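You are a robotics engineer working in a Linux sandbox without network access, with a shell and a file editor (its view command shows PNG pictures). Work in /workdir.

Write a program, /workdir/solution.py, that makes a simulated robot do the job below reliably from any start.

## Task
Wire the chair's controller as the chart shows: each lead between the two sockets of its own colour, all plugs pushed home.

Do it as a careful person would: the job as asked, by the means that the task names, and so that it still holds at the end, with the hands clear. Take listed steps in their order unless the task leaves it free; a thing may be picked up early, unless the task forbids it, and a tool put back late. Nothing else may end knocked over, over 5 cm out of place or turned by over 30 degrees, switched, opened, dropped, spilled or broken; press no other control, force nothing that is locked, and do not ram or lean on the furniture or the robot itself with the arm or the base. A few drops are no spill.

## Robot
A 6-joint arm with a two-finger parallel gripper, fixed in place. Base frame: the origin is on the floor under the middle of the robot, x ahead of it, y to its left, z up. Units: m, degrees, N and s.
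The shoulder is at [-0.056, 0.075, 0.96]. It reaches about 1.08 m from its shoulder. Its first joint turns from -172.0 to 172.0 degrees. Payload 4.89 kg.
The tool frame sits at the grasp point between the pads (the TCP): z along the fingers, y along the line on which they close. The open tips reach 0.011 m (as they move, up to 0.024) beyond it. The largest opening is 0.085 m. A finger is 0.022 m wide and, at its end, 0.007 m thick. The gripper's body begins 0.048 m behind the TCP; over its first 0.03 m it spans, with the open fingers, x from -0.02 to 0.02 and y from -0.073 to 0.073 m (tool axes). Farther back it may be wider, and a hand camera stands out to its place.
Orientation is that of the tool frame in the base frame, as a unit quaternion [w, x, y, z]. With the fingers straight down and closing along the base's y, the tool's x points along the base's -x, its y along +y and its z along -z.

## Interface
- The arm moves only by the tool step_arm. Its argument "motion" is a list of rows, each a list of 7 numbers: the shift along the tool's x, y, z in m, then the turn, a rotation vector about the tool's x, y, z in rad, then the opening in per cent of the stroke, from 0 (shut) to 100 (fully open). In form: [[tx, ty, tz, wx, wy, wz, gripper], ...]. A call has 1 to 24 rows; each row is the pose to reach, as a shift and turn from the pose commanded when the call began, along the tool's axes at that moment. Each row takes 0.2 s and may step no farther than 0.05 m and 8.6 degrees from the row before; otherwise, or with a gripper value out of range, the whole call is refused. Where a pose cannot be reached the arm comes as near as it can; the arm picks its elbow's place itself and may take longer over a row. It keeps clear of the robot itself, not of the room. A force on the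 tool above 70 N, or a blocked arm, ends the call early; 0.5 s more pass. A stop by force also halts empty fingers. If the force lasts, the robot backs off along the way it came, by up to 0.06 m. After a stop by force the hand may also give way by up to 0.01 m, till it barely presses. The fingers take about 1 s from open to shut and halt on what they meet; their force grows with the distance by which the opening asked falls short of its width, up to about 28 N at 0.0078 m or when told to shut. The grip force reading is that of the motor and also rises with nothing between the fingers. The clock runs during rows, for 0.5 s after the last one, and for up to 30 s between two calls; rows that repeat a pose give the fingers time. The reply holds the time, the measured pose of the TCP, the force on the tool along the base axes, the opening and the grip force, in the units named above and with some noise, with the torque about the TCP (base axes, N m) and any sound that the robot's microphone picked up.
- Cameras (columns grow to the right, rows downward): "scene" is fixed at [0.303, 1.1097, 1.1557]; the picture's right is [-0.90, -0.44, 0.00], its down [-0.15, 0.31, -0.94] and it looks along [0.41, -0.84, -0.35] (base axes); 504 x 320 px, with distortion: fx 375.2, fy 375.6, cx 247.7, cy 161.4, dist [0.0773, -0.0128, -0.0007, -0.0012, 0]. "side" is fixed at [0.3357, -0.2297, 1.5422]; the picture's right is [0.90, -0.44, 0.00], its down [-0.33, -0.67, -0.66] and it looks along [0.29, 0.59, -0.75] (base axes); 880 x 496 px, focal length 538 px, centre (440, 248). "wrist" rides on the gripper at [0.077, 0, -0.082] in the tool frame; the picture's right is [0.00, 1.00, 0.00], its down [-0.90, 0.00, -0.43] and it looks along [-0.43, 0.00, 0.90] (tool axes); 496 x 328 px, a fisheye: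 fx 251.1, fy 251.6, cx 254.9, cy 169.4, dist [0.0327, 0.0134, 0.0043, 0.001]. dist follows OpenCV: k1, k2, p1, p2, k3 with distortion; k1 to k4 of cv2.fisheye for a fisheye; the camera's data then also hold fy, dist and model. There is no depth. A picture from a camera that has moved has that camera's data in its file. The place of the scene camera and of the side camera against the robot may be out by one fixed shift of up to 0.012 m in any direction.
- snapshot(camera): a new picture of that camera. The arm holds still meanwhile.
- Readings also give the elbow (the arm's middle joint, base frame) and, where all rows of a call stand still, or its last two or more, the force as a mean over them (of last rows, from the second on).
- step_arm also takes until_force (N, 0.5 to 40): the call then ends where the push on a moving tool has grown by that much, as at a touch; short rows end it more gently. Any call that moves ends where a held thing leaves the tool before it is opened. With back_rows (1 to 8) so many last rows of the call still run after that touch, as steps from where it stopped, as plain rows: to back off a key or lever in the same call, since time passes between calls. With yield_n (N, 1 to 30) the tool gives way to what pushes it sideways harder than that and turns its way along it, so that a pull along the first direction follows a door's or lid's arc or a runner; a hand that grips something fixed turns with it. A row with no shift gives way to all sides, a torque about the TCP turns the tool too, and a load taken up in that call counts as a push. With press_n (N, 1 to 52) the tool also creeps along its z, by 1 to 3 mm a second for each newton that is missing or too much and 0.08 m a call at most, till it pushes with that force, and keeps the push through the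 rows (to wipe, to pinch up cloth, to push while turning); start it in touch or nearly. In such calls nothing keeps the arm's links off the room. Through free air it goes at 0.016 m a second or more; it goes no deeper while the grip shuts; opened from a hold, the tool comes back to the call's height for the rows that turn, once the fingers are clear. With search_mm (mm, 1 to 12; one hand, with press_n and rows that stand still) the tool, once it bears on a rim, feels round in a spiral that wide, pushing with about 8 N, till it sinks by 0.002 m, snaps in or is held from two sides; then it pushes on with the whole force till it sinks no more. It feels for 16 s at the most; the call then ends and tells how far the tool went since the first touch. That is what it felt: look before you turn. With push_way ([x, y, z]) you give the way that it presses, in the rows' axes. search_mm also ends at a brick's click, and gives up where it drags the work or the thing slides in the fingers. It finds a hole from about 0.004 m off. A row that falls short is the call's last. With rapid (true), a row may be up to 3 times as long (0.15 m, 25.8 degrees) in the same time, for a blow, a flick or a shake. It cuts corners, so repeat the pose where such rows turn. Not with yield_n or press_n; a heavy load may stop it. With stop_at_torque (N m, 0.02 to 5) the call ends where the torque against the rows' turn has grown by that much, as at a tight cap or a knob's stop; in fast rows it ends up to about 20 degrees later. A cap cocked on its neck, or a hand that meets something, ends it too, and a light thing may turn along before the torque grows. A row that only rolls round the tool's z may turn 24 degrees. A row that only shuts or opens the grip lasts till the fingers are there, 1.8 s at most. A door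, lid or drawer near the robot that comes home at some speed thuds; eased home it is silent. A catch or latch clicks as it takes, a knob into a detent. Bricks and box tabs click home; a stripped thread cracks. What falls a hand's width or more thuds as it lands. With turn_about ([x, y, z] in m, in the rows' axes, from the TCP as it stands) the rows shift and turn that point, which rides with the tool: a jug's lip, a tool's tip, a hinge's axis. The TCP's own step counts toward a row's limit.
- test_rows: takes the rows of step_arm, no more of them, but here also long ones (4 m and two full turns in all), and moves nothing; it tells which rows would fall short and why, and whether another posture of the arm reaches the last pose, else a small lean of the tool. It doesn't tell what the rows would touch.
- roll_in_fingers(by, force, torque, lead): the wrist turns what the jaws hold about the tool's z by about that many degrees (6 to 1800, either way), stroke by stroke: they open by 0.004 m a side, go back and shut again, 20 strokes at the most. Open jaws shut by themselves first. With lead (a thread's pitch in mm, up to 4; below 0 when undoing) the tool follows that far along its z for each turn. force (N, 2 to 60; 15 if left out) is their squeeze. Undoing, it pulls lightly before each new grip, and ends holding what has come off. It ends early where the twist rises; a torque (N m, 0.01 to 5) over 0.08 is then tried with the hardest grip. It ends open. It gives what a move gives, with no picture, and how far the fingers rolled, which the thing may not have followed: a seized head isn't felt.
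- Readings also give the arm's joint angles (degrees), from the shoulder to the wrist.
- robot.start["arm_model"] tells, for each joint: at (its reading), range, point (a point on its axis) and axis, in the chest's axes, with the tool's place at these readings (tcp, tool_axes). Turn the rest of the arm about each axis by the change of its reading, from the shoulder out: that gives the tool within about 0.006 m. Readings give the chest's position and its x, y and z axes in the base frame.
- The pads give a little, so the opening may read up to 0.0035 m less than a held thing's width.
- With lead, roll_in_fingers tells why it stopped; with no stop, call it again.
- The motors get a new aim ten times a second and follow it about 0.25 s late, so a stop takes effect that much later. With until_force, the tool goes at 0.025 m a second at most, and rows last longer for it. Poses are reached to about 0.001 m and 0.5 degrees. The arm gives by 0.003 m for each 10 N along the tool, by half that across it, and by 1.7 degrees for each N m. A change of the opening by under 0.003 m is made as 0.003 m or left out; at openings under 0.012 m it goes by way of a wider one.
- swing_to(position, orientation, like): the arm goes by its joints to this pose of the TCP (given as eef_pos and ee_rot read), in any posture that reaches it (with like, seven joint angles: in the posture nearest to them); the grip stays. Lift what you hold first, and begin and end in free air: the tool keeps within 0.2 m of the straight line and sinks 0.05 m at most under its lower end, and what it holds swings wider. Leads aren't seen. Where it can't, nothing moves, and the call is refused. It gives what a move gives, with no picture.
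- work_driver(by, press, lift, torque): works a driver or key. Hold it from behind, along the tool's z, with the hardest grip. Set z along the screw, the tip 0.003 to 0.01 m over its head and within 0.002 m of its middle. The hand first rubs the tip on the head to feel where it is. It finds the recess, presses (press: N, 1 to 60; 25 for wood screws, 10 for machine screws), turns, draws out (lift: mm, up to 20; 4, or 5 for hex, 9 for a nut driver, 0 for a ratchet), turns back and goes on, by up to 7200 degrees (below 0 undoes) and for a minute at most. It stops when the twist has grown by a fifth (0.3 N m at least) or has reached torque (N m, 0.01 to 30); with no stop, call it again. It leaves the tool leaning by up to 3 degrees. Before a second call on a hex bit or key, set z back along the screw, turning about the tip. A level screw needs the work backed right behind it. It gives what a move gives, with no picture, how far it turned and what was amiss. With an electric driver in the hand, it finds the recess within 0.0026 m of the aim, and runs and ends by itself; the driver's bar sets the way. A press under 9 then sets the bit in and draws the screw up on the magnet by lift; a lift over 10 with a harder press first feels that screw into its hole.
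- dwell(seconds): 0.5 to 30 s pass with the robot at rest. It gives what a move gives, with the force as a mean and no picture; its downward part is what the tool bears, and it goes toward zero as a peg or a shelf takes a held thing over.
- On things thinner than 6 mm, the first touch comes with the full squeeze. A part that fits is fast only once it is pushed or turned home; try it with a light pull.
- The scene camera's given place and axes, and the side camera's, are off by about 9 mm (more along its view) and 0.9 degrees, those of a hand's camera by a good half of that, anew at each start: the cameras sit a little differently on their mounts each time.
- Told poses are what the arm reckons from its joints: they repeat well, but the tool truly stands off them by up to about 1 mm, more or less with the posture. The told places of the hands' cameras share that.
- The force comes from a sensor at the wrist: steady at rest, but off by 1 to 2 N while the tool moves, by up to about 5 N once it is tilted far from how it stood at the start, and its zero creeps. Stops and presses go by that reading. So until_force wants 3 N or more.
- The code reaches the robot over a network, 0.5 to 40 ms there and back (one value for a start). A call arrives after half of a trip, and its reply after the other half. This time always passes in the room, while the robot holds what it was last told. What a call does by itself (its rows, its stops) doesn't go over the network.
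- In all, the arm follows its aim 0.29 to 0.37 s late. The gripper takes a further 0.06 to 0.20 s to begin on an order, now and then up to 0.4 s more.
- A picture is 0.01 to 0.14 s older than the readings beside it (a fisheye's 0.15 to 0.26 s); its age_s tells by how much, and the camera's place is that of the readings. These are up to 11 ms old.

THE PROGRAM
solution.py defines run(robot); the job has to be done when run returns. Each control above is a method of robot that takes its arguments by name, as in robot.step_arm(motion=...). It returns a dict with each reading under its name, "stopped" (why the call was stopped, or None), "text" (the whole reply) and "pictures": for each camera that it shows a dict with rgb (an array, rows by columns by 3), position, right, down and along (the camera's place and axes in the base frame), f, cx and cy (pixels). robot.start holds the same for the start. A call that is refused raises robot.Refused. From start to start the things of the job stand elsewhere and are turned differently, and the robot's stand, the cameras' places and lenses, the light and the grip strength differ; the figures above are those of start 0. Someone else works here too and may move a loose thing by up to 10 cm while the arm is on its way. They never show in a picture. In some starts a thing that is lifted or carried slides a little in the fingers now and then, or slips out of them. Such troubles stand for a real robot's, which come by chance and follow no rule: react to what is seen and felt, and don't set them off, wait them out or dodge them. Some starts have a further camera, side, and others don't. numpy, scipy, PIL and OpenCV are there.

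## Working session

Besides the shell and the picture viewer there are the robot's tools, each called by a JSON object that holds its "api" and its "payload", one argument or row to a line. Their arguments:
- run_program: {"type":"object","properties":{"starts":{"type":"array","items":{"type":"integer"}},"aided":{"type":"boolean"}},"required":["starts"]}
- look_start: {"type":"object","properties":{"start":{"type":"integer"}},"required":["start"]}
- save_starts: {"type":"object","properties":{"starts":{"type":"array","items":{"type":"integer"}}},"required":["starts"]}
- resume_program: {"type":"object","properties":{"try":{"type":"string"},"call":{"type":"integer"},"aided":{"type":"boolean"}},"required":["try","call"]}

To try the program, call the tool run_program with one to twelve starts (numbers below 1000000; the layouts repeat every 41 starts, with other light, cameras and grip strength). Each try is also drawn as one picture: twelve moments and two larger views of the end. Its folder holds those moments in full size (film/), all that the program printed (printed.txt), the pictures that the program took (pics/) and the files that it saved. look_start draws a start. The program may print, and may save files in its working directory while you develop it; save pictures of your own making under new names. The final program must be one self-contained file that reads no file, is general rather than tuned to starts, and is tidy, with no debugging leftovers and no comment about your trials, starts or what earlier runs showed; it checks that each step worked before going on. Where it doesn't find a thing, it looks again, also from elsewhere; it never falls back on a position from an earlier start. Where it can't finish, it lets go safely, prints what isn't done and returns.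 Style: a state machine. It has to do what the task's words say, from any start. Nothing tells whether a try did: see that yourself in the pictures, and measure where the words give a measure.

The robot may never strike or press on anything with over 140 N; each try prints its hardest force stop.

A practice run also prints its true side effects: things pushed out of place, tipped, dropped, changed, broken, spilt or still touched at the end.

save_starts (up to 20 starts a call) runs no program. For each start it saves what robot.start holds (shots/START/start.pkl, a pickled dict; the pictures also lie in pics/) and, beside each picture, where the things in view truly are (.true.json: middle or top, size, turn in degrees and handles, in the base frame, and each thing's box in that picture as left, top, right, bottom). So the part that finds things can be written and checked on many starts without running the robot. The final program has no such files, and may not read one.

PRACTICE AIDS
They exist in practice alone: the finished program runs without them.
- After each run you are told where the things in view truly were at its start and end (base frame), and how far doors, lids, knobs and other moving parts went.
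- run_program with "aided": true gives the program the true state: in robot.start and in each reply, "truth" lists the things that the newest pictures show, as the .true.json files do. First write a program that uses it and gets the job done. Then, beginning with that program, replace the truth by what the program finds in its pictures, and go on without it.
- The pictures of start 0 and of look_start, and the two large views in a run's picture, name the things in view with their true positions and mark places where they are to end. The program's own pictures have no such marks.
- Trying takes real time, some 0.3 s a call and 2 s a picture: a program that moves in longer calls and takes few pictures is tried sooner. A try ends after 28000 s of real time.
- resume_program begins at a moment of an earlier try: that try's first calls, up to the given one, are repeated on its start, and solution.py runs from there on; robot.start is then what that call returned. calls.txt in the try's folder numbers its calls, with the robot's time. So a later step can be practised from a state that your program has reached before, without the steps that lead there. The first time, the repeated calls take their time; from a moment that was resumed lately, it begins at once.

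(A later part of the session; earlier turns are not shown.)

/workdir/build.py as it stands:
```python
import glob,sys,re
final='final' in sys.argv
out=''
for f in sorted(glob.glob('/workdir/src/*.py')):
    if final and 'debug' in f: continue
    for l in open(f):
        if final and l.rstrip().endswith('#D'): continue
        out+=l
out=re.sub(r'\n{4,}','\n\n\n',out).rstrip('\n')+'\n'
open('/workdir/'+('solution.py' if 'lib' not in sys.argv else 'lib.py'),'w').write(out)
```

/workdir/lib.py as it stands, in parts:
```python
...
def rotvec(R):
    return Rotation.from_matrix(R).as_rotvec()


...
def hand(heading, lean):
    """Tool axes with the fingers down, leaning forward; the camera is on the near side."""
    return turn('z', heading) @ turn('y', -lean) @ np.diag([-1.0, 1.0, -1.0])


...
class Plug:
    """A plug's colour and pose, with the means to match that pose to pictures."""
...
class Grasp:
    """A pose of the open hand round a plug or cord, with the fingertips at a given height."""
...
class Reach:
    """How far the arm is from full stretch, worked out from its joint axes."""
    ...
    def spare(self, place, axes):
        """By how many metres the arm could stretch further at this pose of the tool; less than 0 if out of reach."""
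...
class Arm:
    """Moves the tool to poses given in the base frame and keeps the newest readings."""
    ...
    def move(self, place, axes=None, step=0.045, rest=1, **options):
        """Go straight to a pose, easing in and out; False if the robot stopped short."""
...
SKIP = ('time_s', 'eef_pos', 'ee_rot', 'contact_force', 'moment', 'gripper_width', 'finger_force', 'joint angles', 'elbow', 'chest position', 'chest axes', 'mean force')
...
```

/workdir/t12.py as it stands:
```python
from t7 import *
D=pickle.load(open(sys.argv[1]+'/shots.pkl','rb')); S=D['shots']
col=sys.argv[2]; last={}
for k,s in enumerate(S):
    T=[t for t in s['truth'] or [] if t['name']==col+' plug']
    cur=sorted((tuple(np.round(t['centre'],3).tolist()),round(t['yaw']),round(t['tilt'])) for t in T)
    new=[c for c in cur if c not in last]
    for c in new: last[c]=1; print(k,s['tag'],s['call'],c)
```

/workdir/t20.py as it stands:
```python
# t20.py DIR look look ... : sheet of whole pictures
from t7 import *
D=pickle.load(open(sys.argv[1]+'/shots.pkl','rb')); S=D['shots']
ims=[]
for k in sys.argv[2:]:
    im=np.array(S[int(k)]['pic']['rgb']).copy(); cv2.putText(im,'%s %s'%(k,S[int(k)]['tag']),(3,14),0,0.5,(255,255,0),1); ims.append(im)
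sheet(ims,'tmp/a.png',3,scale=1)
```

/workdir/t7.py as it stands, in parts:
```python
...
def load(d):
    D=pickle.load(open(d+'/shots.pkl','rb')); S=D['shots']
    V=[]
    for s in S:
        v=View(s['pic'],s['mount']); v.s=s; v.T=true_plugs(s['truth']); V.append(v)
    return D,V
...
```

{"api": "run_program", "payload": {
  "starts": [20,21,22,23,24,25,26,27,28,29,30],
  "aided": false
}}

```text
start 20: the program ran to its end; ended at 565 s after 370 calls; force stops 0; side effects: none; picture: runs/029_start20/film.png
truly, at the start (base frame, m): red lead middle [0.537, 0.262, 0.744]; red plug middle [0.656, 0.203, 0.747], turned -94.0 degrees; red plug middle [0.662, 0.306, 0.747], turned -94.0 degrees; blue lead middle [0.514, 0.513, 0.743]; blue plug middle [0.637, 0.464, 0.747], turned -89.0 degrees; blue plug middle [0.635, 0.568, 0.747], turned -89.0 degrees; yellow lead middle [0.541, 0.214, 0.743]; yellow plug middle [0.664, 0.26, 0.747], turned -93.0 degrees; yellow plug middle [0.66, 0.156, 0.747], turned -92.0 degrees; green lead middle [0.516, 0.099, 0.743]; green plug middle [0.649, 0.111, 0.747], turned -108.0 degrees; green plug middle [0.616, 0.012, 0.747], turned -109.0 degrees; white lead middle [0.536, -0.162, 0.743]; white plug middle [0.622, -0.062, 0.747], turned -64.0 degrees; white plug middle [0.668, -0.155, 0.747], turned -64.0 degrees
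truly, at the end (base frame, m): red lead middle [0.63, 0.342, 0.761]; red plug middle [0.75, 0.285, 0.782], turned -90.0 degrees; red plug middle [0.75, 0.395, 0.782], turned -90.0 degrees; blue lead middle [0.654, 0.389, 0.771]; blue plug middle [0.75, 0.242, 0.782], turned -90.0 degrees; blue plug middle [0.75, 0.535, 0.782], turned -90.0 degrees; yellow lead middle [0.631, 0.096, 0.761]; yellow plug middle [0.75, 0.158, 0.782], turned -90.0 degrees; yellow plug middle [0.75, 0.035, 0.782], turned -90.0 degrees; green lead middle [0.645, 0.072, 0.765]; green plug middle [0.75, 0.2, 0.782], turned -90.0 degrees; green plug middle [0.75, -0.058, 0.782], turned -90.0 degrees; white lead middle [0.647, -0.015, 0.769]; white plug middle [0.75, 0.116, 0.782], turned -90.0 degrees; white plug middle [0.75, -0.15, 0.782], turned -90.0 degrees; limit switch middle [1.043, 0.659, 0.753], turned -92.0 degrees
A red plug lay awkwardly and had to be moved by its cord.
All leads are wired.

start 21: the program ran to its end; ended at 874 s after 572 calls; force stops 0; side effects: none; picture: runs/029_start21/film.png
truly, at the start (base frame, m): red lead middle [0.625, 0.505, 0.745]; red plug middle [0.71, 0.408, 0.747], turned -118.0 degrees; red plug middle [0.759, 0.5, 0.747], turned -118.0 degrees; blue lead middle [0.498, 0.56, 0.742]; blue plug middle [0.603, 0.479, 0.747], turned -105.0 degrees; blue plug middle [0.629, 0.58, 0.747], turned -105.0 degrees; yellow lead middle [0.619, 0.303, 0.743]; yellow plug middle [0.75, 0.328, 0.747], turned -102.0 degrees; yellow plug middle [0.727, 0.226, 0.747], turned -102.0 degrees; green lead middle [0.604, 0.147, 0.743]; green plug middle [0.732, 0.182, 0.747], turned -98.0 degrees; green plug middle [0.718, 0.079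, 0.747], turned -95.0 degrees; white lead middle [0.552, 0.054, 0.745]; white plug middle [0.666, 0.125, 0.747], turned -82.0 degrees; white plug middle [0.68, 0.02, 0.747], turned -82.0 degrees
truly, at the end (base frame, m): red lead middle [0.682, 0.434, 0.762]; red plug middle [0.8, 0.384, 0.782], turned -90.0 degrees; red plug middle [0.8, 0.495, 0.782], turned -90.0 degrees; blue lead middle [0.704, 0.489, 0.771]; blue plug middle [0.8, 0.342, 0.782], turned -90.0 degrees; blue plug middle [0.8, 0.635, 0.782], turned -89.0 degrees; yellow lead middle [0.681, 0.189, 0.763]; yellow plug middle [0.8, 0.258, 0.782], turned -90.0 degrees; yellow plug middle [0.8, 0.135, 0.782], turned -89.0 degrees; green lead middle [0.72, 0.194, 0.765]; green plug middle [0.8, 0.3, 0.782], turned 90.0 degrees; green plug middle [0.8, 0.042, 0.782], turned -91.0 degrees; white lead middle [0.696, 0.084, 0.767]; white plug middle [0.8, 0.216, 0.782], turned -89.0 degrees; white plug middle [0.8, -0.05, 0.782], turned -91.0 degrees; limit switch middle [1.006, 0.802, 0.753], turned -90.0 degrees
A white plug lay awkwardly and had to be moved by its cord.
A green plug lay awkwardly and had to be moved by its cord.
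A green plug lay awkwardly and had to be moved by its cord.
A yellow plug may have come loose.
A yellow plug is not home.
A blue plug lay awkwardly and had to be moved by its cord.
A yellow plug is no longer seen in its socket.
A yellow plug lay awkwardly and had to be moved by its cord.
A yellow plug lay awkwardly and had to be moved by its cord.
A yellow plug lay awkwardly and had to be moved by its cord.
All leads are wired.

start 22: the program ran to its end; ended at 516 s after 331 calls; force stops 0; side effects: none; picture: runs/029_start22/film.png
truly, at the start (base frame, m): red lead middle [0.623, 0.461, 0.743]; red plug middle [0.746, 0.411, 0.747], turned -89.0 degrees; red plug middle [0.745, 0.515, 0.747], turned -89.0 degrees; blue lead middle [0.534, 0.663, 0.743]; blue plug middle [0.606, 0.552, 0.747], turned -124.0 degrees; blue plug middle [0.664, 0.639, 0.747], turned -124.0 degrees; yellow lead middle [0.594, 0.293, 0.743]; yellow plug middle [0.709, 0.359, 0.747], turned -83.0 degrees; yellow plug middle [0.721, 0.256, 0.747], turned -83.0 degrees; green lead middle [0.502, 0.31, 0.743]; green plug middle [0.635, 0.297, 0.747], turned -119.0 degrees; green plug middle [0.584, 0.206, 0.747], turned -119.0 degrees; white lead middle [0.625, -0.046, 0.743]; white plug middle [0.712, 0.055, 0.747], turned -64.0 degrees; white plug middle [0.757, -0.039, 0.747], turned -64.0 degrees
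truly, at the end (base frame, m): red lead middle [0.68, 0.437, 0.761]; red plug middle [0.8, 0.384, 0.782], turned -90.0 degrees; red plug middle [0.8, 0.495, 0.782], turned -90.0 degrees; blue lead middle [0.704, 0.489, 0.771]; blue plug middle [0.8, 0.342, 0.782], turned -90.0 degrees; blue plug middle [0.8, 0.635, 0.782], turned -90.0 degrees; yellow lead middle [0.681, 0.195, 0.761]; yellow plug middle [0.8, 0.258, 0.782], turned -90.0 degrees; yellow plug middle [0.8, 0.135, 0.782], turned -90.0 degrees; green lead middle [0.695, 0.171, 0.769]; green plug middle [0.8, 0.3, 0.782], turned -90.0 degrees; green plug middle [0.8, 0.042, 0.782], turned -90.0 degrees; white lead middle [0.697, 0.085, 0.766]; white plug middle [0.8, 0.216, 0.782], turned -90.0 degrees; white plug middle [0.8, -0.05, 0.782], turned -91.0 degrees; limit switch middle [1.006, 0.802, 0.753], turned -90.0 degrees
All leads are wired.

start 23: the program ran to its end; ended at 2709 s after 1728 calls; force stops 0; side effects: cw blue lead is still touched; picture: runs/029_start23/film.png
truly, at the start (base frame, m): red lead middle [0.588, 0.401, 0.745]; red plug middle [0.72, 0.407, 0.747], turned -67.0 degrees; red plug middle [0.678, 0.499, 0.747], turned -65.0 degrees; blue lead middle [0.613, 0.644, 0.743]; blue plug middle [0.743, 0.672, 0.747], turned -54.0 degrees; blue plug middle [0.682, 0.757, 0.747], turned -54.0 degrees; yellow lead middle [0.619, 0.333, 0.743]; yellow plug middle [0.751, 0.338, 0.747], turned -111.0 degrees; yellow plug middle [0.713, 0.241, 0.747], turned -111.0 degrees; green lead middle [0.481, 0.357, 0.741]; green plug middle [0.604, 0.41, 0.748], turned -89.0 degrees; green plug middle [0.6, 0.304, 0.747], turned -90.0 degrees; white lead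 middle [0.597, 0.05, 0.743]; white plug middle [0.699, 0.135, 0.747], turned -73.0 degrees; white plug middle [0.729, 0.035, 0.747], turned -73.0 degrees
truly, at the end (base frame, m): red lead middle [0.68, 0.541, 0.76]; red plug middle [0.8, 0.485, 0.782], turned -90.0 degrees; red plug middle [0.799, 0.596, 0.781], turned -90.0 degrees; blue lead middle [0.645, 0.558, 0.846]; blue plug middle [0.799, 0.442, 0.783], turned -90.0 degrees; blue plug middle [0.569, 0.606, 0.893], turned 55.0 degrees; yellow lead middle [0.681, 0.294, 0.76]; yellow plug middle [0.8, 0.358, 0.782], turned -90.0 degrees; yellow plug middle [0.8, 0.235, 0.781], turned -90.0 degrees; green lead middle [0.734, 0.316, 0.783]; green plug middle [0.799, 0.402, 0.782], turned 85.0 degrees; green plug middle [0.8, 0.143, 0.782], turned -93.0 degrees; white lead middle [0.698, 0.177, 0.763]; white plug middle [0.8, 0.051, 0.782], turned -90.0 degrees
to be moved by its cord.
A blue plug lay awkwardly and had to be moved by its cord.
A blue plug lay awkwardly and had to be moved by its cord.
A blue plug lay awkwardly and had to be moved by its cord.
A green plug may have come loose.
A green plug is not home.
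A blue plug lay awkwardly and had to be moved by its cord.
A green plug is no longer seen in its socket.
A blue plug may have come loose.
A green plug is not where it was seen.
A green plug is not where it was seen.
A green plug lay awkwardly and had to be moved by its cord.
A green plug lay awkwardly and had to be moved by its cord.
A blue plug may have come loose.
A blue plug is not home.
A blue plug has left the fingers.
A blue plug is not home.
A blue plug is not where it was seen.
A blue plug is not where it was seen.
A blue plug lay awkwardly and had to be moved by its cord.
A blue plug lay awkwardly and had to be moved by its cord.
A blue plug lay awkwardly and had to be moved by its cord.
A blue plug lay awkwardly and had to be moved by its cord.
A green plug may have come loose.
A green plug is not home.
A blue plug lay awkwardly and had to be moved by its cord.
A blue plug lay awkwardly and had to be moved by its cord.
A blue plug lay awkwardly and had to be moved by its cord.
A blue plug lay awkwardly and had to be moved by its cord.
A blue plug lay awkwardly and had to be moved by its cord.
A blue plug lay awkwardly and had to be moved by its cord.
A blue plug lay awkwardly and had to be moved by its cord.
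A blue plug lay awkwardly and had to be moved by its cord.
A blue plug lay awkwardly and had to be moved by its cord.
A blue plug lay awkwardly and had to be moved by its cord.
A blue plug lay awkwardly and had to be moved by its cord.
A blue plug lay awkwardly and had to be moved by its cord.
A blue plug lay awkwardly and had to be moved by its cord.
A blue plug lay awkwardly and had to be moved by its cord.
A blue plug lay awkwardly and had to be moved by its cord.
A blue plug lay awkwardly and had to be moved by its cord.
A blue plug lay awkwardly and had to be moved by its cord.
A blue plug lay awkwardly and had to be moved by its cord.
A blue plug lay awkwardly and had to be moved by its cord.
A blue plug lay awkwardly and had to be moved by its cord.
A blue plug lay awkwardly and had to be moved by its cord.
A blue plug lay awkwardly and had to be moved by its cord.
A blue plug lay awkwardly and had to be moved by its cord.
Not done: no plug is surely home in these sockets: blue

start 24: the program ran to its end; ended at 554 s after 365 calls; force stops 0; side effects: none; picture: runs/029_start24/film.png
truly, at the start (base frame, m): red lead middle [0.519, 0.424, 0.743]; red plug middle [0.648, 0.393, 0.747], turned -81.0 degrees; red plug middle [0.631, 0.496, 0.747], turned -81.0 degrees; blue lead middle [0.635, 0.7, 0.743]; blue plug middle [0.749, 0.632, 0.747], turned -98.0 degrees; blue plug middle [0.763, 0.735, 0.747], turned -98.0 degrees; yellow lead middle [0.597, 0.22, 0.744]; yellow plug middle [0.671, 0.33, 0.747], turned -61.0 degrees; yellow plug middle [0.728, 0.241, 0.747], turned -57.0 degrees; green lead middle [0.538, 0.221, 0.744]; green plug middle [0.663, 0.267, 0.747], turned -92.0 degrees; green plug middle [0.657, 0.165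, 0.747], turned -95.0 degrees; white lead middle [0.552, -0.013, 0.743]; white plug middle [0.673, 0.041, 0.747], turned -89.0 degrees; white plug middle [0.675, -0.063, 0.747], turned -89.0 degrees
truly, at the end (base frame, m): red lead middle [0.68, 0.438, 0.762]; red plug middle [0.8, 0.384, 0.782], turned -90.0 degrees; red plug middle [0.8, 0.495, 0.782], turned -90.0 degrees; blue lead middle [0.704, 0.489, 0.772]; blue plug middle [0.8, 0.342, 0.782], turned -91.0 degrees; blue plug middle [0.8, 0.635, 0.782], turned -90.0 degrees; yellow lead middle [0.682, 0.191, 0.762]; yellow plug middle [0.8, 0.258, 0.782], turned -90.0 degrees; yellow plug middle [0.8, 0.135, 0.782], turned -90.0 degrees; green lead middle [0.695, 0.172, 0.765]; green plug middle [0.8, 0.3, 0.782], turned -89.0 degrees; green plug middle [0.8, 0.042, 0.782], turned -91.0 degrees; white lead middle [0.696, 0.084, 0.77]; white plug middle [0.8, 0.216, 0.782], turned -90.0 degrees; white plug middle [0.8, -0.05, 0.782], turned -90.0 degrees; limit switch middle [1.006, 0.802, 0.753], turned -90.0 degrees
A yellow plug lay awkwardly and had to be moved by its cord.
All leads are wired.

start 25: the program ran to its end; ended at 579 s after 383 calls; force stops 0; side effects: none; picture: runs/029_start25/film.png
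truly, at the start (base frame, m): red lead middle [0.496, 0.208, 0.743]; red plug middle [0.629, 0.197, 0.747], turned -72.0 degrees; red plug middle [0.596, 0.296, 0.747], turned -72.0 degrees; blue lead middle [0.429, 0.426, 0.741]; blue plug middle [0.553, 0.382, 0.747], turned -86.0 degrees; blue plug middle [0.547, 0.486, 0.747], turned -86.0 degrees; yellow lead middle [0.582, 0.252, 0.751]; yellow plug middle [0.708, 0.293, 0.747], turned -99.0 degrees; yellow plug middle [0.691, 0.19, 0.747], turned -99.0 degrees; green lead middle [0.565, 0.1, 0.743]; green plug middle [0.697, 0.081, 0.747], turned -122.0 degrees; green plug middle [0.642, -0.007, 0.747], turned -122.0 degrees; white lead middle [0.508, -0.072, 0.743]; white plug middle [0.64, -0.081, 0.747], turned -117.0 degrees; white plug middle [0.593, -0.173, 0.747], turned -117.0 degrees
truly, at the end (base frame, m): red lead middle [0.63, 0.342, 0.762]; red plug middle [0.75, 0.284, 0.782], turned -90.0 degrees; red plug middle [0.75, 0.395, 0.782], turned -90.0 degrees; blue lead middle [0.656, 0.389, 0.763]; blue plug middle [0.75, 0.243, 0.782], turned -90.0 degrees; blue plug middle [0.75, 0.535, 0.782], turned -90.0 degrees; yellow lead middle [0.636, 0.087, 0.765]; yellow plug middle [0.75, 0.158, 0.782], turned -90.0 degrees; yellow plug middle [0.75, 0.035, 0.782], turned -90.0 degrees; green lead middle [0.646, 0.073, 0.764]; green plug middle [0.75, 0.2, 0.782], turned -90.0 degrees; green plug middle [0.75, -0.058, 0.782], turned -90.0 degrees; white lead middle [0.646, -0.015, 0.771]; white plug middle [0.75, 0.116, 0.782], turned -90.0 degrees; white plug middle [0.75, -0.15, 0.782], turned -90.0 degrees; limit switch middle [1.043, 0.659, 0.753], turned -92.0 degrees
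A red plug has left the fingers.
All leads are wired.

start 26: the program ran to its end; ended at 558 s after 351 calls; force stops 0; side effects: none; picture: runs/029_start26/film.png
truly, at the start (base frame, m): red lead middle [0.485, 0.406, 0.741]; red plug middle [0.611, 0.363, 0.748], turned -83.0 degrees; red plug middle [0.599, 0.483, 0.747], turned -78.0 degrees; blue lead middle [0.482, 0.669, 0.741]; blue plug middle [0.601, 0.611, 0.747], turned -93.0 degrees; blue plug middle [0.607, 0.715, 0.747], turned -93.0 degrees; yellow lead middle [0.597, 0.339, 0.743]; yellow plug middle [0.71, 0.406, 0.747], turned -82.0 degrees; yellow plug middle [0.725, 0.303, 0.747], turned -83.0 degrees; green lead middle [0.566, 0.19, 0.743]; green plug middle [0.692, 0.233, 0.747], turned -94.0 degrees; green plug middle [0.684, 0.13, 0.747], turned -94.0 degrees; white lead middle [0.561, 0.041, 0.743]; white plug middle [0.694, 0.042, 0.747], turned -113.0 degrees; white plug middle [0.654, -0.054, 0.747], turned -113.0 degrees
truly, at the end (base frame, m): red lead middle [0.68, 0.492, 0.762]; red plug middle [0.8, 0.434, 0.782], turned -90.0 degrees; red plug middle [0.8, 0.545, 0.782], turned -90.0 degrees; blue lead middle [0.704, 0.538, 0.771]; blue plug middle [0.8, 0.392, 0.782], turned -90.0 degrees; blue plug middle [0.8, 0.685, 0.782], turned -90.0 degrees; yellow lead middle [0.681, 0.247, 0.761]; yellow plug middle [0.8, 0.308, 0.782], turned -90.0 degrees; yellow plug middle [0.8, 0.185, 0.782], turned -90.0 degrees; green lead middle [0.696, 0.222, 0.765]; green plug middle [0.8, 0.35, 0.782], turned -90.0 degrees; green plug middle [0.8, 0.092, 0.782], turned -90.0 degrees; white lead middle [0.696, 0.134, 0.769]; white plug middle [0.8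, 0.266, 0.782], turned -90.0 degrees; white plug middle [0.8, 0.0, 0.782], turned -90.0 degrees
All leads are wired.

start 27: the program ran to its end; ended at 517 s after 341 calls; force stops 0; side effects: none; picture: runs/029_start27/film.png
truly, at the start (base frame, m): red lead middle [0.464, 0.58, 0.746]; red plug middle [0.529, 0.468, 0.747], turned -121.0 degrees; red plug middle [0.605, 0.561, 0.747], turned -120.0 degrees; blue lead middle [0.459, 0.595, 0.744]; blue plug middle [0.588, 0.631, 0.747], turned -54.0 degrees; blue plug middle [0.525, 0.706, 0.747], turned -54.0 degrees; yellow lead middle [0.498, 0.391, 0.743]; yellow plug middle [0.629, 0.411, 0.747], turned -104.0 degrees; yellow plug middle [0.603, 0.311, 0.747], turned -104.0 degrees; green lead middle [0.527, 0.166, 0.743]; green plug middle [0.643, 0.229, 0.747], turned -85.0 degrees; green plug middle [0.653, 0.126, 0.747], turned -85.0 degrees; white lead middle [0.514, 0.0, 0.743]; white plug middle [0.642, 0.033, 0.747], turned -99.0 degrees; white plug middle [0.626, -0.07, 0.747], turned -99.0 degrees
truly, at the end (base frame, m): red lead middle [0.58, 0.492, 0.762]; red plug middle [0.7, 0.434, 0.782], turned -90.0 degrees; red plug middle [0.7, 0.545, 0.782], turned -90.0 degrees; blue lead middle [0.605, 0.538, 0.769]; blue plug middle [0.7, 0.392, 0.782], turned -90.0 degrees; blue plug middle [0.7, 0.685, 0.783], turned -90.0 degrees; yellow lead middle [0.581, 0.247, 0.762]; yellow plug middle [0.7, 0.308, 0.782], turned -90.0 degrees; yellow plug middle [0.7, 0.185, 0.782], turned -90.0 degrees; green lead middle [0.596, 0.222, 0.766]; green plug middle [0.7, 0.35, 0.782], turned -90.0 degrees; green plug middle [0.7, 0.092, 0.782], turned -90.0 degrees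; white lead middle [0.596, 0.134, 0.769]; white plug middle [0.7, 0.266, 0.782], turned -90.0 degrees; white plug middle [0.7, 0.0, 0.782], turned -90.0 degrees; limit switch middle [0.993, 0.808, 0.753], turned -92.0 degrees
All leads are wired.

start 28: the program ran to its end; ended at 516 s after 340 calls; force stops 0; side effects: none; picture: runs/029_start28/film.png
truly, at the start (base frame, m): red lead middle [0.446, 0.385, 0.742]; red plug middle [0.579, 0.388, 0.747], turned -66.0 degrees; red plug middle [0.536, 0.483, 0.747], turned -66.0 degrees; blue lead middle [0.472, 0.792, 0.743]; blue plug middle [0.551, 0.686, 0.747], turned -120.0 degrees; blue plug middle [0.604, 0.775, 0.747], turned -120.0 degrees; yellow lead middle [0.528, 0.415, 0.745]; yellow plug middle [0.665, 0.435, 0.747], turned -113.0 degrees; yellow plug middle [0.625, 0.339, 0.747], turned -113.0 degrees; green lead middle [0.554, 0.299, 0.743]; green plug middle [0.69, 0.294, 0.747], turned -119.0 degrees; green plug middle [0.64, 0.203, 0.747], turned -119.0 degrees; white lead middle [0.501, 0.069, 0.743]; white plug middle [0.625, 0.116, 0.747], turned -92.0 degrees; white plug middle [0.621, 0.012, 0.747], turned -92.0 degrees
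truly, at the end (base frame, m): red lead middle [0.63, 0.542, 0.761]; red plug middle [0.75, 0.485, 0.782], turned -90.0 degrees; red plug middle [0.75, 0.595, 0.782], turned -90.0 degrees; blue lead middle [0.654, 0.589, 0.77]; blue plug middle [0.75, 0.442, 0.782], turned -90.0 degrees; blue plug middle [0.75, 0.736, 0.782], turned -90.0 degrees; yellow lead middle [0.634, 0.279, 0.763]; yellow plug middle [0.75, 0.358, 0.782], turned -90.0 degrees; yellow plug middle [0.75, 0.236, 0.782], turned -90.0 degrees; green lead middle [0.645, 0.269, 0.766]; green plug middle [0.75, 0.4, 0.782], turned -90.0 degrees; green plug middle [0.75, 0.143, 0.782], turned -90.0 degrees; white lead middle [0.646, 0.184, 0.77]; white plug middle [0.75, 0.316, 0.782], turned -90.0 degrees; white plug middle [0.75, 0.05, 0.782], turned -90.0 degrees
All leads are wired.

start 29: the program ran to its end; ended at 513 s after 338 calls; force stops 0; side effects: none; picture: runs/029_start29/film.png
truly, at the start (base frame, m): red lead middle [0.568, 0.594, 0.748]; red plug middle [0.65, 0.487, 0.747], turned -114.0 degrees; red plug middle [0.692, 0.582, 0.747], turned -114.0 degrees; blue lead middle [0.485, 0.603, 0.743]; blue plug middle [0.616, 0.623, 0.747], turned -59.0 degrees; blue plug middle [0.561, 0.711, 0.747], turned -59.0 degrees; yellow lead middle [0.578, 0.38, 0.743]; yellow plug middle [0.711, 0.379, 0.747], turned -113.0 degrees; yellow plug middle [0.669, 0.284, 0.747], turned -113.0 degrees; green lead middle [0.525, 0.165, 0.743]; green plug middle [0.641, 0.219, 0.747], turned -84.0 degrees; green plug middle [0.652, 0.116, 0.747], turned -84.0 degrees; white lead middle [0.488, -0.022, 0.743]; white plug middle [0.556, 0.092, 0.747], turned -54.0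 degrees; white plug middle [0.617, 0.008, 0.747], turned -54.0 degrees
truly, at the end (base frame, m): red lead middle [0.634, 0.501, 0.764]; red plug middle [0.75, 0.434, 0.782], turned -90.0 degrees; red plug middle [0.75, 0.545, 0.782], turned -90.0 degrees; blue lead middle [0.653, 0.539, 0.774]; blue plug middle [0.75, 0.392, 0.782], turned -90.0 degrees; blue plug middle [0.75, 0.685, 0.782], turned -90.0 degrees; yellow lead middle [0.631, 0.247, 0.761]; yellow plug middle [0.75, 0.308, 0.782], turned -90.0 degrees; yellow plug middle [0.75, 0.185, 0.782], turned -90.0 degrees; green lead middle [0.646, 0.226, 0.765]; green plug middle [0.75, 0.35, 0.782], turned -90.0 degrees; green plug middle [0.75, 0.092, 0.782], turned -90.0 degrees; white lead middle [0.646, 0.134, 0.769]; white plug middle [0.75, 0.266, 0.782], turned -90.0 degrees; white plug middle [0.75, 0.0, 0.782], turned -90.0 degrees
All leads are wired.

start 30: the program ran to its end; ended at 540 s after 363 calls; force stops 0; side effects: none; picture: runs/029_start30/film.png
truly, at the start (base frame, m): red lead middle [0.526, 0.459, 0.744]; red plug middle [0.593, 0.344, 0.747], turned -128.0 degrees; red plug middle [0.655, 0.427, 0.747], turned -126.0 degrees; blue lead middle [0.537, 0.629, 0.743]; blue plug middle [0.64, 0.546, 0.747], turned -106.0 degrees; blue plug middle [0.669, 0.646, 0.747], turned -106.0 degrees; yellow lead middle [0.585, 0.359, 0.743]; yellow plug middle [0.717, 0.344, 0.747], turned -120.0 degrees; yellow plug middle [0.665, 0.254, 0.747], turned -120.0 degrees; green lead middle [0.472, 0.113, 0.743]; green plug middle [0.547, 0.223, 0.747], turned -58.0 degrees; green plug middle [0.603, 0.135, 0.747], turned -58.0 degrees; white lead middle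 [0.548, 0.002, 0.743]; white plug middle [0.666, 0.063, 0.747], turned -86.0 degrees; white plug middle [0.674, -0.04, 0.747], turned -86.0 degrees
truly, at the end (base frame, m): red lead middle [0.63, 0.392, 0.761]; red plug middle [0.75, 0.334, 0.782], turned -90.0 degrees; red plug middle [0.75, 0.445, 0.782], turned -90.0 degrees; blue lead middle [0.654, 0.439, 0.771]; blue plug middle [0.75, 0.292, 0.782], turned -90.0 degrees; blue plug middle [0.75, 0.585, 0.782], turned -90.0 degrees; yellow lead middle [0.631, 0.141, 0.761]; yellow plug middle [0.75, 0.208, 0.782], turned -90.0 degrees; yellow plug middle [0.75, 0.085, 0.782], turned -90.0 degrees; green lead middle [0.645, 0.123, 0.768]; green plug middle [0.75, 0.25, 0.782], turned -90.0 degrees; green plug middle [0.75, -0.008, 0.782], turned -90.0 degrees; white lead middle [0.648, 0.034, 0.762]; white plug middle [0.75, 0.166, 0.782], turned -90.0 degrees; white plug middle [0.75, -0.1, 0.782], turned -90.0 degrees; limit switch middle [0.956, 0.752, 0.753], turned -90.0 degrees
A green plug lay awkwardly and had to be moved by its cord.
All leads are wired.
```

View /workdir/runs/029_start23/film.png

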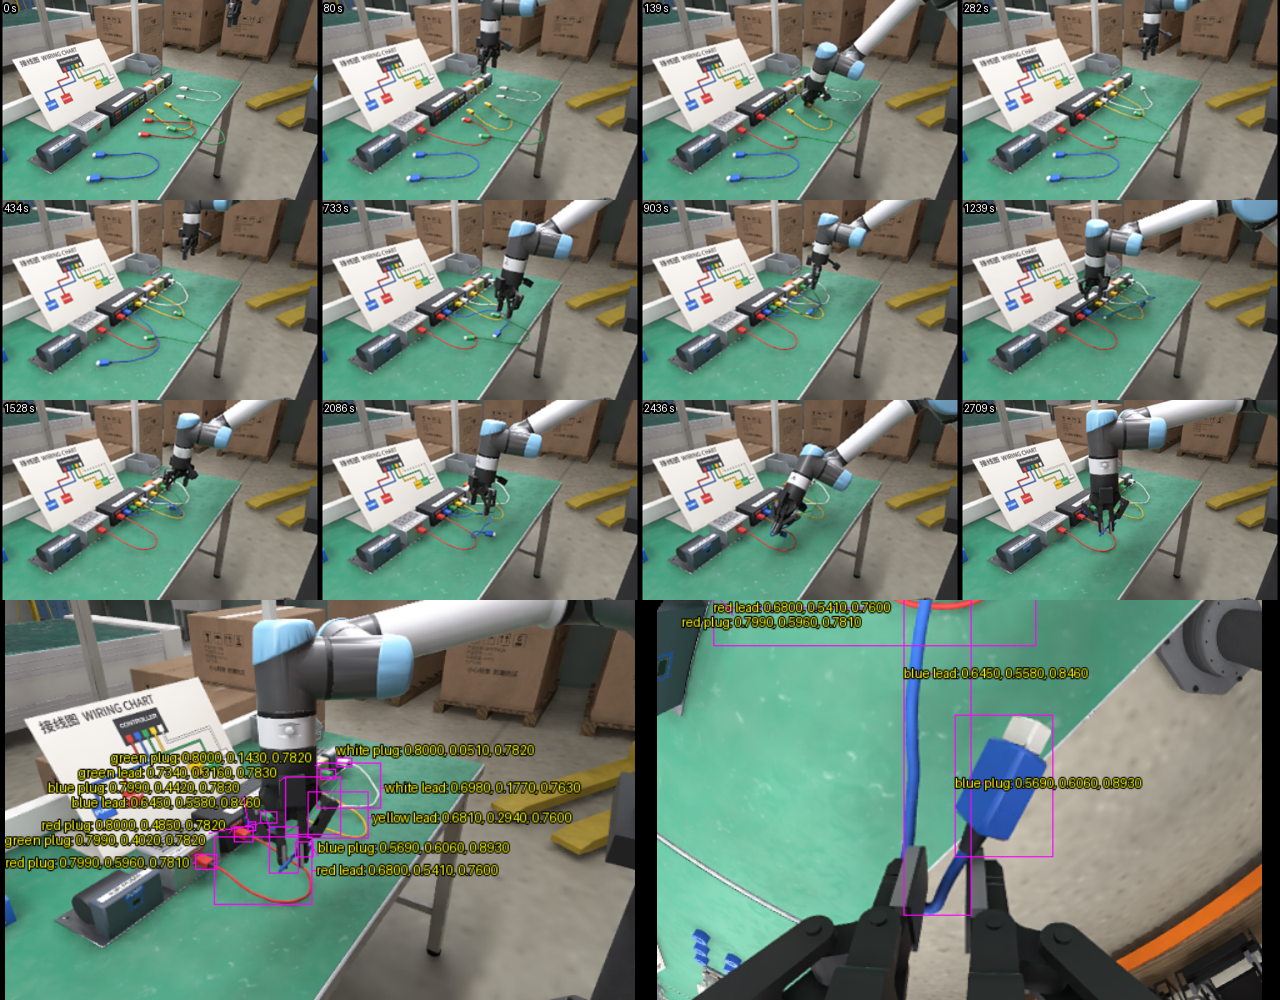

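```bash
cd /workdir; cp -r src tmp/src_029; cat -n runs/029_start23/printed.txt | uniq -c -f1 | head -50; ls runs/029_start23/pics | head -5; ls runs/029_start23/pics | wc -l
```

```text
      7      1	A blue plug lay awkwardly and had to be moved by its cord.
      1      8	A green plug lay awkwardly and had to be moved by its cord.
      3      9	A blue plug lay awkwardly and had to be moved by its cord.
      1     12	A green plug may have come loose.
      1     13	A green plug is not home.
      5     14	A blue plug lay awkwardly and had to be moved by its cord.
      1     19	A green plug may have come loose.
      1     20	A green plug is not home.
      1     21	A blue plug lay awkwardly and had to be moved by its cord.
      1     22	A green plug is no longer seen in its socket.
      1     23	A blue plug may have come loose.
      2     24	A green plug is not where it was seen.
      2     26	A green plug lay awkwardly and had to be moved by its cord.
      1     28	A blue plug may have come loose.
      1     29	A blue plug is not home.
      1     30	A blue plug has left the fingers.
      1     31	A blue plug is not home.
      2     32	A blue plug is not where it was seen.
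      4     34	A blue plug lay awkwardly and had to be moved by its cord.
      1     38	A green plug may have come loose.
      1     39	A green plug is not home.
     23     40	A blue plug lay awkwardly and had to be moved by its cord.
      1     63	Not done: no plug is surely home in these sockets: blue
000_scene.json
000_scene.png
000_side.json
000_side.png
000_wrist.json
888
```

```bash
cd /workdir && python3 build.py lib && cat t7.py | head -30; ls shots | head -30; cat > t29.py <<'E'
from lib import *
import pickle,glob
st=pickle.load(open('shots/0/start.pkl','rb'))
R=Reach(st); print(R.base,R.stretch,R.tool,R.aside,R.link)
for face,y in ((.86,.635),(.81,.685),(.76,.736),(.81,.736),(.86,.685),(.86,.736)):
    out=[]
    for lean in (20,32,37,41,44,47,50,55,60,70,80):
        for along in (-0.005,):
            axes=hand(0,lean)
            plug=Plug('blue',np.array([face-0.01,y,0.782]),np.eye(3))
            g=Grasp(plug.place+along*np.array([1,0,0]),axes,0.782-0.007+0.0012,0.028)
            out.append(round(1e3*R.spare(g.place,axes)))
    print(face,y,out)
E
python3 t29.py; grep -h 'probe gap\|push gap' -B1 runs/026_start133/log.txt | tail -0; python3 - <<'E'
import pickle
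st=pickle.load(open('/workdir/shots/0/start.pkl','rb'))
print(st['arm_model'])
E
```

```text
from lib import *
import pickle,time,sys
from devlib import sheet
def load(d):
    D=pickle.load(open(d+'/shots.pkl','rb')); S=D['shots']
    V=[]
    for s in S:
        v=View(s['pic'],s['mount']); v.s=s; v.T=true_plugs(s['truth']); V.append(v)
    return D,V
def err(p,T):
    T=[t for t in T if t.colour==p.colour]
    if not T: return np.full(6,999.)
    t=min(T,key=lambda t:np.linalg.norm(t.place-p.place))
    return np.r_[(p.place-t.place)@t.axes*1e3,np.degrees(rotvec(t.axes.T@p.axes))]
if __name__=='__main__':
    D,V=load('runs/008_start1')
    row=Row(D['extra']['row']['places'])
    tops=[v for v in V if v.s['tag']=='top']
    for k in (0,3,27,45):
        t=time.time(); P=find_plugs(tops[k:k+3],row); T=sum([v.T for v in tops[k:k+3]],[])
        print('scan',k,round(time.time()-t,1),len(set(tuple(t.place) for t in T if t.place[2]<0.77)))
        for p in P: print('  ',p.colour,round(p.score,2),p.place.round(3),err(p,T).round(1))
0
1
10
11
12
13
14
15
16
17
18
19
2
3
4
5
6
7
8
9
[ 6.020e-02 -2.000e-04  9.601e-01] 0.817101641363881 0.24208014234613873 0.13393450999999998 0.09991720886502614
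0.86 0.635 [-19, 12, 21, 28, 31, 34, 36, 37, 35, 21, -4]
0.81 0.685 [-19, 10, 19, 25, 29, 31, 33, 33, 30, 16, -11]
0.76 0.736 [-24, 3, 11, 16, 19, 22, 23, 23, 20, 4, -25]
0.81 0.736 [-57, -29, -20, -14, -11, -9, -7, -7, -10, -24, -52]
0.86 0.685 [-54, -24, -15, -8, -5, -2, 0, 0, -2, -16, -41]
0.86 0.736 [-91, -62, -52, -47, -43, -40, -39, -38, -41, -54, -80]
{'at': [57.16, 7.29, 0.0, 92.48, 99.81, 90.0, 57.12], 'range': [[-170.0, 170.0], [-95.0, 112.0], [0.0, 0.0], [2.0, 164.0], [-66.0, 273.0], [-170.0, 170.0], [-175.0, 175.0]], 'point': [[0.06, 0.0, 0.0], [-0.0559, 0.0748, 0.0], [-0.0559, 0.0748, 0.0], [0.0833, 0.0491, 0.4216], [0.2929, 0.3737, 0.3551], [0.1862, 0.4425, 0.3551], [0.2404, 0.5266, 0.2552]], 'axis': [[0.0, 0.0, 1.0], [-0.8402, 0.5423, 0.0], [0.0, 0.0, 0.0], [-0.8402, 0.5423, 0.0], [0.8402, -0.5423, 0.0], [-0.5423, -0.8402, -0.0008], [0.0005, 0.0006, -1.0]], 'slides': [False, False, False, False, False, False, False], 'tcp': [0.2405, 0.5267, 0.1131], 'tool_axes': [[-1.0, -0.0006, -0.0005], [-0.0006, 1.0, 0.0006], [0.0005, 0.0006, -1.0]]}
```

```bash
cd /workdir; cat > tmp/e1.py <<'E'

def run(robot):
    arm = Arm(robot); R = arm.reach
    axes = hand(0, 44)
    z = 0.90
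    arm.move(np.array([0.6, 0.6, 0.97]), axes)
    for sp in (30, 20, 15, 10, 7, 4, 2, 0, -4, -10, -20):
        p = np.array([0.70, 0.736, z])
        for _ in range(20):
            p[0] += (R.spare(p, axes) - sp * 1e-3)
        ok = arm.move(p, axes, rest=2)
        L = arm.reply
        extra = [l for l in L['text'].split('\n') if l.split(':')[0] not in SKIP]
        print(sp, p.round(4), ok, ((arm.place - p) * 1e3).round(1), np.degrees(rotvec(arm.axes @ axes.T)).round(1), L['joint angles'][3], round(1e3 * R.spare(arm.place, arm.axes), 1), L['time_s'], extra)
E
cat lib.py tmp/e1.py > solution.py
```

```text
(no output)
```

{"api": "run_program", "payload": {
  "starts": [64],
  "aided": true
}}

```text
start 64: the program ran to its end; ended at 18 s after 12 calls; force stops 0; side effects: none; picture: runs/030_start64/film.png
truly, at the start (base frame, m): red lead middle [0.588, 0.401, 0.745]; red plug middle [0.72, 0.407, 0.747], turned -67.0 degrees; red plug middle [0.678, 0.499, 0.747], turned -65.0 degrees; blue lead middle [0.613, 0.644, 0.743]; blue plug middle [0.743, 0.672, 0.747], turned -54.0 degrees; blue plug middle [0.682, 0.757, 0.747], turned -54.0 degrees; yellow lead middle [0.619, 0.333, 0.743]; yellow plug middle [0.751, 0.338, 0.747], turned -111.0 degrees; yellow plug middle [0.713, 0.241, 0.747], turned -111.0 degrees; green lead middle [0.481, 0.357, 0.741]; green plug middle [0.604, 0.41, 0.748], turned -89.0 degrees; green plug middle [0.6, 0.304, 0.747], turned -90.0 degrees; white lead middle [0.597, 0.05, 0.743]; white plug middle [0.699, 0.135, 0.747], turned -73.0 degrees; white plug middle [0.729, 0.035, 0.747], turned -73.0 degrees
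truly, at the end (base frame, m): red lead middle [0.588, 0.401, 0.745]; red plug middle [0.72, 0.407, 0.747], turned -67.0 degrees; red plug middle [0.678, 0.499, 0.747], turned -65.0 degrees; blue lead middle [0.613, 0.644, 0.743]; blue plug middle [0.743, 0.672, 0.747], turned -54.0 degrees; blue plug middle [0.682, 0.757, 0.747], turned -54.0 degrees; yellow lead middle [0.619, 0.333, 0.743]; yellow plug middle [0.751, 0.338, 0.747], turned -111.0 degrees; yellow plug middle [0.713, 0.241, 0.747], turned -111.0 degrees; green lead middle [0.481, 0.357, 0.741]; green plug middle [0.604, 0.41, 0.748], turned -89.0 degrees; green plug middle [0.6, 0.304, 0.747], turned -90.0 degrees; white lead middle [0.597, 0.05, 0.743]; white plug middle [0.699, 0.135, 0.747], turned -73.0 degrees; white plug middle [0.729, 0.035, 0.747], turned -73.0 degrees; limit switch middle [1.006, 0.902, 0.753], turned -90.0 degrees
30 [0.7088 0.736  0.9   ] True [ 0.5  0.2 -0.2] [ 0.1  0.1 -0.3] 30.7 29.1 4.8 ["joints allow a turn about the tool's z of: [130.0, -210.0]"]
20 [0.7261 0.736  0.9   ] True [ 0.3 -0.1  0.4] [ 0.2 -0.   0.2] 25.8 20.7 6.3 ["joints allow a turn about the tool's z of: [130.0, -210.0]"]
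15 [0.7346 0.736  0.9   ] True [ 0.  -0.2 -0.6] [ 0.2 -0.   0.2] 22.6 16.0 7.8 ["joints allow a turn about the tool's z of: [130.0, -210.0]"]
10 [0.743 0.736 0.9  ] True [-0.   0.1 -0.2] [-0.5  0.2 -0.3] 16.1 8.1 9.3 ["joints allow a turn about the tool's z of: [130.0, -210.0]"]
7 [0.748 0.736 0.9  ] True [0.9 0.2 0.3] [0.2 0.1 0.1] 14.7 6.8 10.8 ["joints allow a turn about the tool's z of: [130.0, -210.0]"]
4 [0.753 0.736 0.9  ] True [-0.7  0.   0. ] [-0.3 -0.2  0. ] 12.0 4.2 12.3 ["joints allow a turn about the tool's z of: [130.0, -210.0]"]
2 [0.7563 0.736  0.9   ] True [-0.3  0.   0.1] [ 0.2 -0.   0.1] 9.4 2.8 13.8 ["joints allow a turn about the tool's z of: [130.0, -210.0]"]
0 [0.7596 0.736  0.9   ] True [0.  0.2 0.2] [ 0.2 -0.   0.1] 4.2 0.5 15.3 ["joints allow a turn about the tool's z of: [130.0, -210.0]"]
-4 [0.7661 0.736  0.9   ] True [-4.2 -1.9 -0.1] [0.2 0.1 0.1] 3.8 0.6 16.4 ['out of reach, approached as far as the arm can: row 2 (row 2: joint 3 at its end (1 is at the shoulder); short by 0.005 m and 0.0 degrees)', "joints allow a turn about the tool's z of: [140.0, -210.0]"]
-10 [0.7759 0.736  0.9   ] False [-12.6  -2.6  -0.7] [0.2 0.1 0.1] 2.7 0.3 17.3 ['out of reach, approached as far as the arm can: row 1 (row 1: joint 3 at its end (1 is at the shoulder); short by 0.006 m and 0.0 degrees)', "joints allow a turn about the tool's z of: [140.0, -210.0]"]
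-20 [0.7918 0.736  0.9   ] False [-26.7  -3.1  -0.1] [ 0.3 -0.   0.1] 1.2 0.0 18.2 ['out of reach, approached as far as the arm can: row 1 (row 1: joint 3 at its end (1 is at the shoulder); short by 0.013 m and 0.0 degrees)', "joints allow a turn about the tool's z of: [140.0, -210.0]"]
```

```bash
cd /workdir; sed -n '513,533p;885,906p' runs/026_start138/log.txt | cut -c1-210; python3 t12.py runs/026_start138 yellow | tail -12
```

```text
STATE hoist 416.8
  # pull 1.4007 {'k': 13, 'lean': 10, 'back': 0, 'z': 0.002, 'cords': 0.0, 'between': 0.012}
  # way out [-0.0369 -0.0666  0.      0.    ]
    mv 285 t 420.2 [0.6149, 0.0813, 0.8228] err [ 0.3  0.  -0.3] [-0.1 -0.5 -0.1] F [-0.3 -0.9 -0.4] w 0.0164  
    mv 286 t 421.6 [0.6149, 0.0814, 0.8206] err [0.3 0.1 0.6] [ 0.2  0.  -0.2] F [-0.3 -0.4 -0.4] w 0.0164  
    mv 287 t 424.7 [0.6138, 0.0812, 0.7661] err [-0.8 -0.1  1.1] [ 0.1 -0.  -0.2] F [-0.5 -1.1  3. ] w 0.0164 {'until_force': 5} 
  # short [-0.7914 -0.0776  1.0793]
    mv 288 t 426.6 [0.6139, 0.0809, 0.766] err [ 0.1 -0.3 -0.1] [-0.2  0.   0.5] F [-0.2 -1.8  2.5] w 0.0035  
    look 85 cord call 289
    mv 290 t 428.6 [0.613, 0.0747, 0.7992] err [-0.2  0.1 -1.4] [ 0.1  0.3 -0.3] F [ 0.4 -0.4 -0.9] w 0.0035 {'until_force': 4.5} 
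    mv 291 t 430.7 [0.6127, 0.0691, 0.8355] err [0.1 0.8 0.3] [-0.1 -0.1 -0.1] F [ 0.4 -0.6 -0.3] w 0.0035 {'until_force': 4.5} 
    look 86 hoist call 292
    mv 293 t 432.6 [0.5981, 0.0413, 0.8347] err [ 0.3 -0.4 -0.5] [-0.1 -0.1 -0.1] F [ 1.2  0.1 -0.7] w 0.0035 {'until_force': 4.5} 
    look 87 hoist call 294
    mv 295 t 434.8 [0.5884, 0.0277, 0.8023] err [ 0.5 -0.3  0.2] [-0.2  0.1  0.3] F [ 2.6  0.1 -0.3] w 0.0035 {'until_force': 4.5} 
    mv 296 t 436.9 [0.5774, 0.0147, 0.7696] err [-0.3  0.   0.2] [ 0.1 -0.4 -0.1] F [ 0.7 -0.2 -0.1] w 0.0035 {'until_force': 4.5} 
    look 88 hoist call 297
    mv 298 t 438.5 [0.5774, 0.0147, 0.7696] err [0. 0. 0.] [-0.  -0.   0.1] F [ 0.2 -0.4 -0.2] w 0.0152  
    mv 299 t 440.2 [0.5777, 0.0148, 0.8187] err [ 0.3  0.1 -0.9] [ 0.   0.  -0.1] F [-0.1 -0.3 -0.9] w 0.0156  
  # FAIL hoist green
STATE scan 440.2
  # grasp (np.float64(2.76), {'cant': 0, 'along': -0.005, 'lean': 20, 'yaw': 0, 'roll': 0, 'low': 0.0, 'high': 0.23})
STATE take 738.8
    mv 513 t 740.4 [0.5724, -0.0719, 0.8235] err [-0.   0.5  0.1] [-0.2 -0.3 -0.2] F [-0.5 -1.2 -0.2] w 0.0285  
    mv 514 t 741.8 [0.5719, -0.0731, 0.8212] err [-0.5 -0.7 -0.3] [-0.   0.2  0.3] F [-0.5 -0.6 -0.4] w 0.0285  
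    mv 515 t 744.9 [0.5727, -0.0718, 0.7667] err [0.3 0.6 0.2] [ 0.5  0.1 -0.2] F [-0.4 -0.8  0.6] w 0.0285 {'until_force': 5} 
  # short [0.2819 0.5788 0.1811]
    mv 516 t 746.7 [0.5727, -0.0718, 0.7668] err [0.  0.  0.1] [-0.  -0.2 -0. ] F [-0.6 -0.8  0.6] w 0.0199  
    look 156 grip call 517
STATE carry 746.7
    mv 518 t 749.8 [0.5649, -0.0718, 0.8269] err [ 0.2 -0.  -0. ] [0.  0.2 0. ] F [-0.4 -0.4 -0.7] w 0.0199 {'until_force': 4.5} 
    mv 519 t 753.8 [0.6137, -0.0038, 0.827] err [-0.2  0.   0.1] [ 0.1 -0.3  0.1] F [-0.7 -0.7 -0.5] w 0.0199 {'until_force': 4.5} 
    mv 520 t 757.8 [0.6638, 0.0639, 0.8265] err [ 1.  -0.2 -0.5] [-0.3  0.3 -0.1] F [-0.9 -1.6 -0.5] w 0.0199 {'until_force': 4.5} 
    mv 521 t 761.8 [0.7121, 0.1322, 0.8273] err [-0.2  0.2  0.5] [-0.1  0.  -0.1] F [-1.3 -1.4  0. ] w 0.0199 {'until_force': 4.5} 
    mv 522 t 765.8 [0.7599, 0.1996, 0.8267] err [-0.9 -0.5 -0.3] [ 0.4 -0.2  0. ] F [-1.2 -1.9  0.1] w 0.0199 {'until_force': 4.5} 
    mv 523 t 767.5 [0.7717, 0.2002, 0.8021] err [-0.1  0.1  0.1] [0.  0.  0.1] F [-1.5 -1.7  0.2] w 0.0199 {'until_force': 4.5} 
STATE align 767.5
    look 157 held call 524
  # in hand 0.9678 [0.3391 0.5787 0.4816] [ 0.0254 -0.0593  0.0628] err [0.3 0.8 0.5][ 0. -0. -0.]
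    mv 525 t 769.1 [0.7736, 0.1992, 0.8019] err [ 0.1 -0.3  0.3] [ 0.  -0.   0.1] F [-1.6 -1.5  0. ] w 0.0199  
STATE insert 769.1
    mv 526 t 770.5 [0.7865, 0.1999, 0.8021] err [-4.   0.5  0.5] [ 0.  -0.3  0.1] F [ 8.1 -0.6 -1.9] w 0.0199 {'until_force': 12} ['heard: snap', "stopped in row 3: the force on the tool changed by as much as w
  # probe gap 1.7244 True
132 hoist 444 ((0.629, 0.141, 0.748), -24, 82)
139 hoist 466 ((0.629, 0.138, 0.749), -19, 80)
140 hoist 468 ((0.629, 0.135, 0.747), -14, 90)
141 hoist 471 ((0.63, 0.137, 0.747), -13, 90)
141 hoist 471 ((0.8, 0.035, 0.782), -89, 89)
150 hoist 498 ((0.631, 0.141, 0.747), -15, 90)
157 held 524 ((0.664, 0.203, 0.748), 0, 86)
158 seat 532 ((0.683, 0.203, 0.748), -6, 87)
176 grip 573 ((0.683, 0.204, 0.747), -7, 88)
177 held 584 ((0.783, 0.159, 0.782), -90, 92)
177 held 584 ((0.8, 0.035, 0.782), -89, 90)
178 seat 592 ((0.8, 0.158, 0.782), -89, 89)
```

```bash
cd /workdir && python3 t12.py runs/026_start138 yellow | tail -24 | head -13; grep -n 'pop' runs/026_start138/log.txt | cut -c1-260; grep -c "heard: pop" runs/02[0-7]_*/log.txt | grep -v ':0'; python3 t20.py runs/026_start138 76 77 86 87 88 89 99 100 101
```

```text
86 hoist 292 ((0.797, 0.037, 0.783), -97, 86)
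87 hoist 294 ((0.724, 0.149, 0.749), -63, 78)
87 hoist 294 ((0.797, 0.037, 0.783), -96, 86)
88 hoist 297 ((0.709, 0.142, 0.747), -61, 90)
88 hoist 297 ((0.797, 0.035, 0.783), -89, 88)
89 seat 302 ((0.674, 0.129, 0.747), -57, 90)
100 hoist 338 ((0.677, 0.131, 0.75), -55, 71)
101 hoist 340 ((0.666, 0.126, 0.749), -60, 74)
102 hoist 343 ((0.664, 0.127, 0.747), -69, 90)
103 top 348 ((0.626, 0.141, 0.749), -37, 81)
130 hoist 439 ((0.627, 0.14, 0.748), -31, 82)
131 hoist 441 ((0.628, 0.14, 0.748), -28, 84)
132 hoist 444 ((0.629, 0.141, 0.748), -24, 82)
491:    mv 273 t 403.8 [0.6096, 0.1142, 0.868] err [-0.6  0.4  0.5] [-0.2  0.1 -0.1] F [-0.4 -1.6 -0.6] w 0.0866  ['heard: pop']
runs/023_start101/log.txt:1
runs/023_start97/log.txt:1
runs/026_start138/log.txt:1
```

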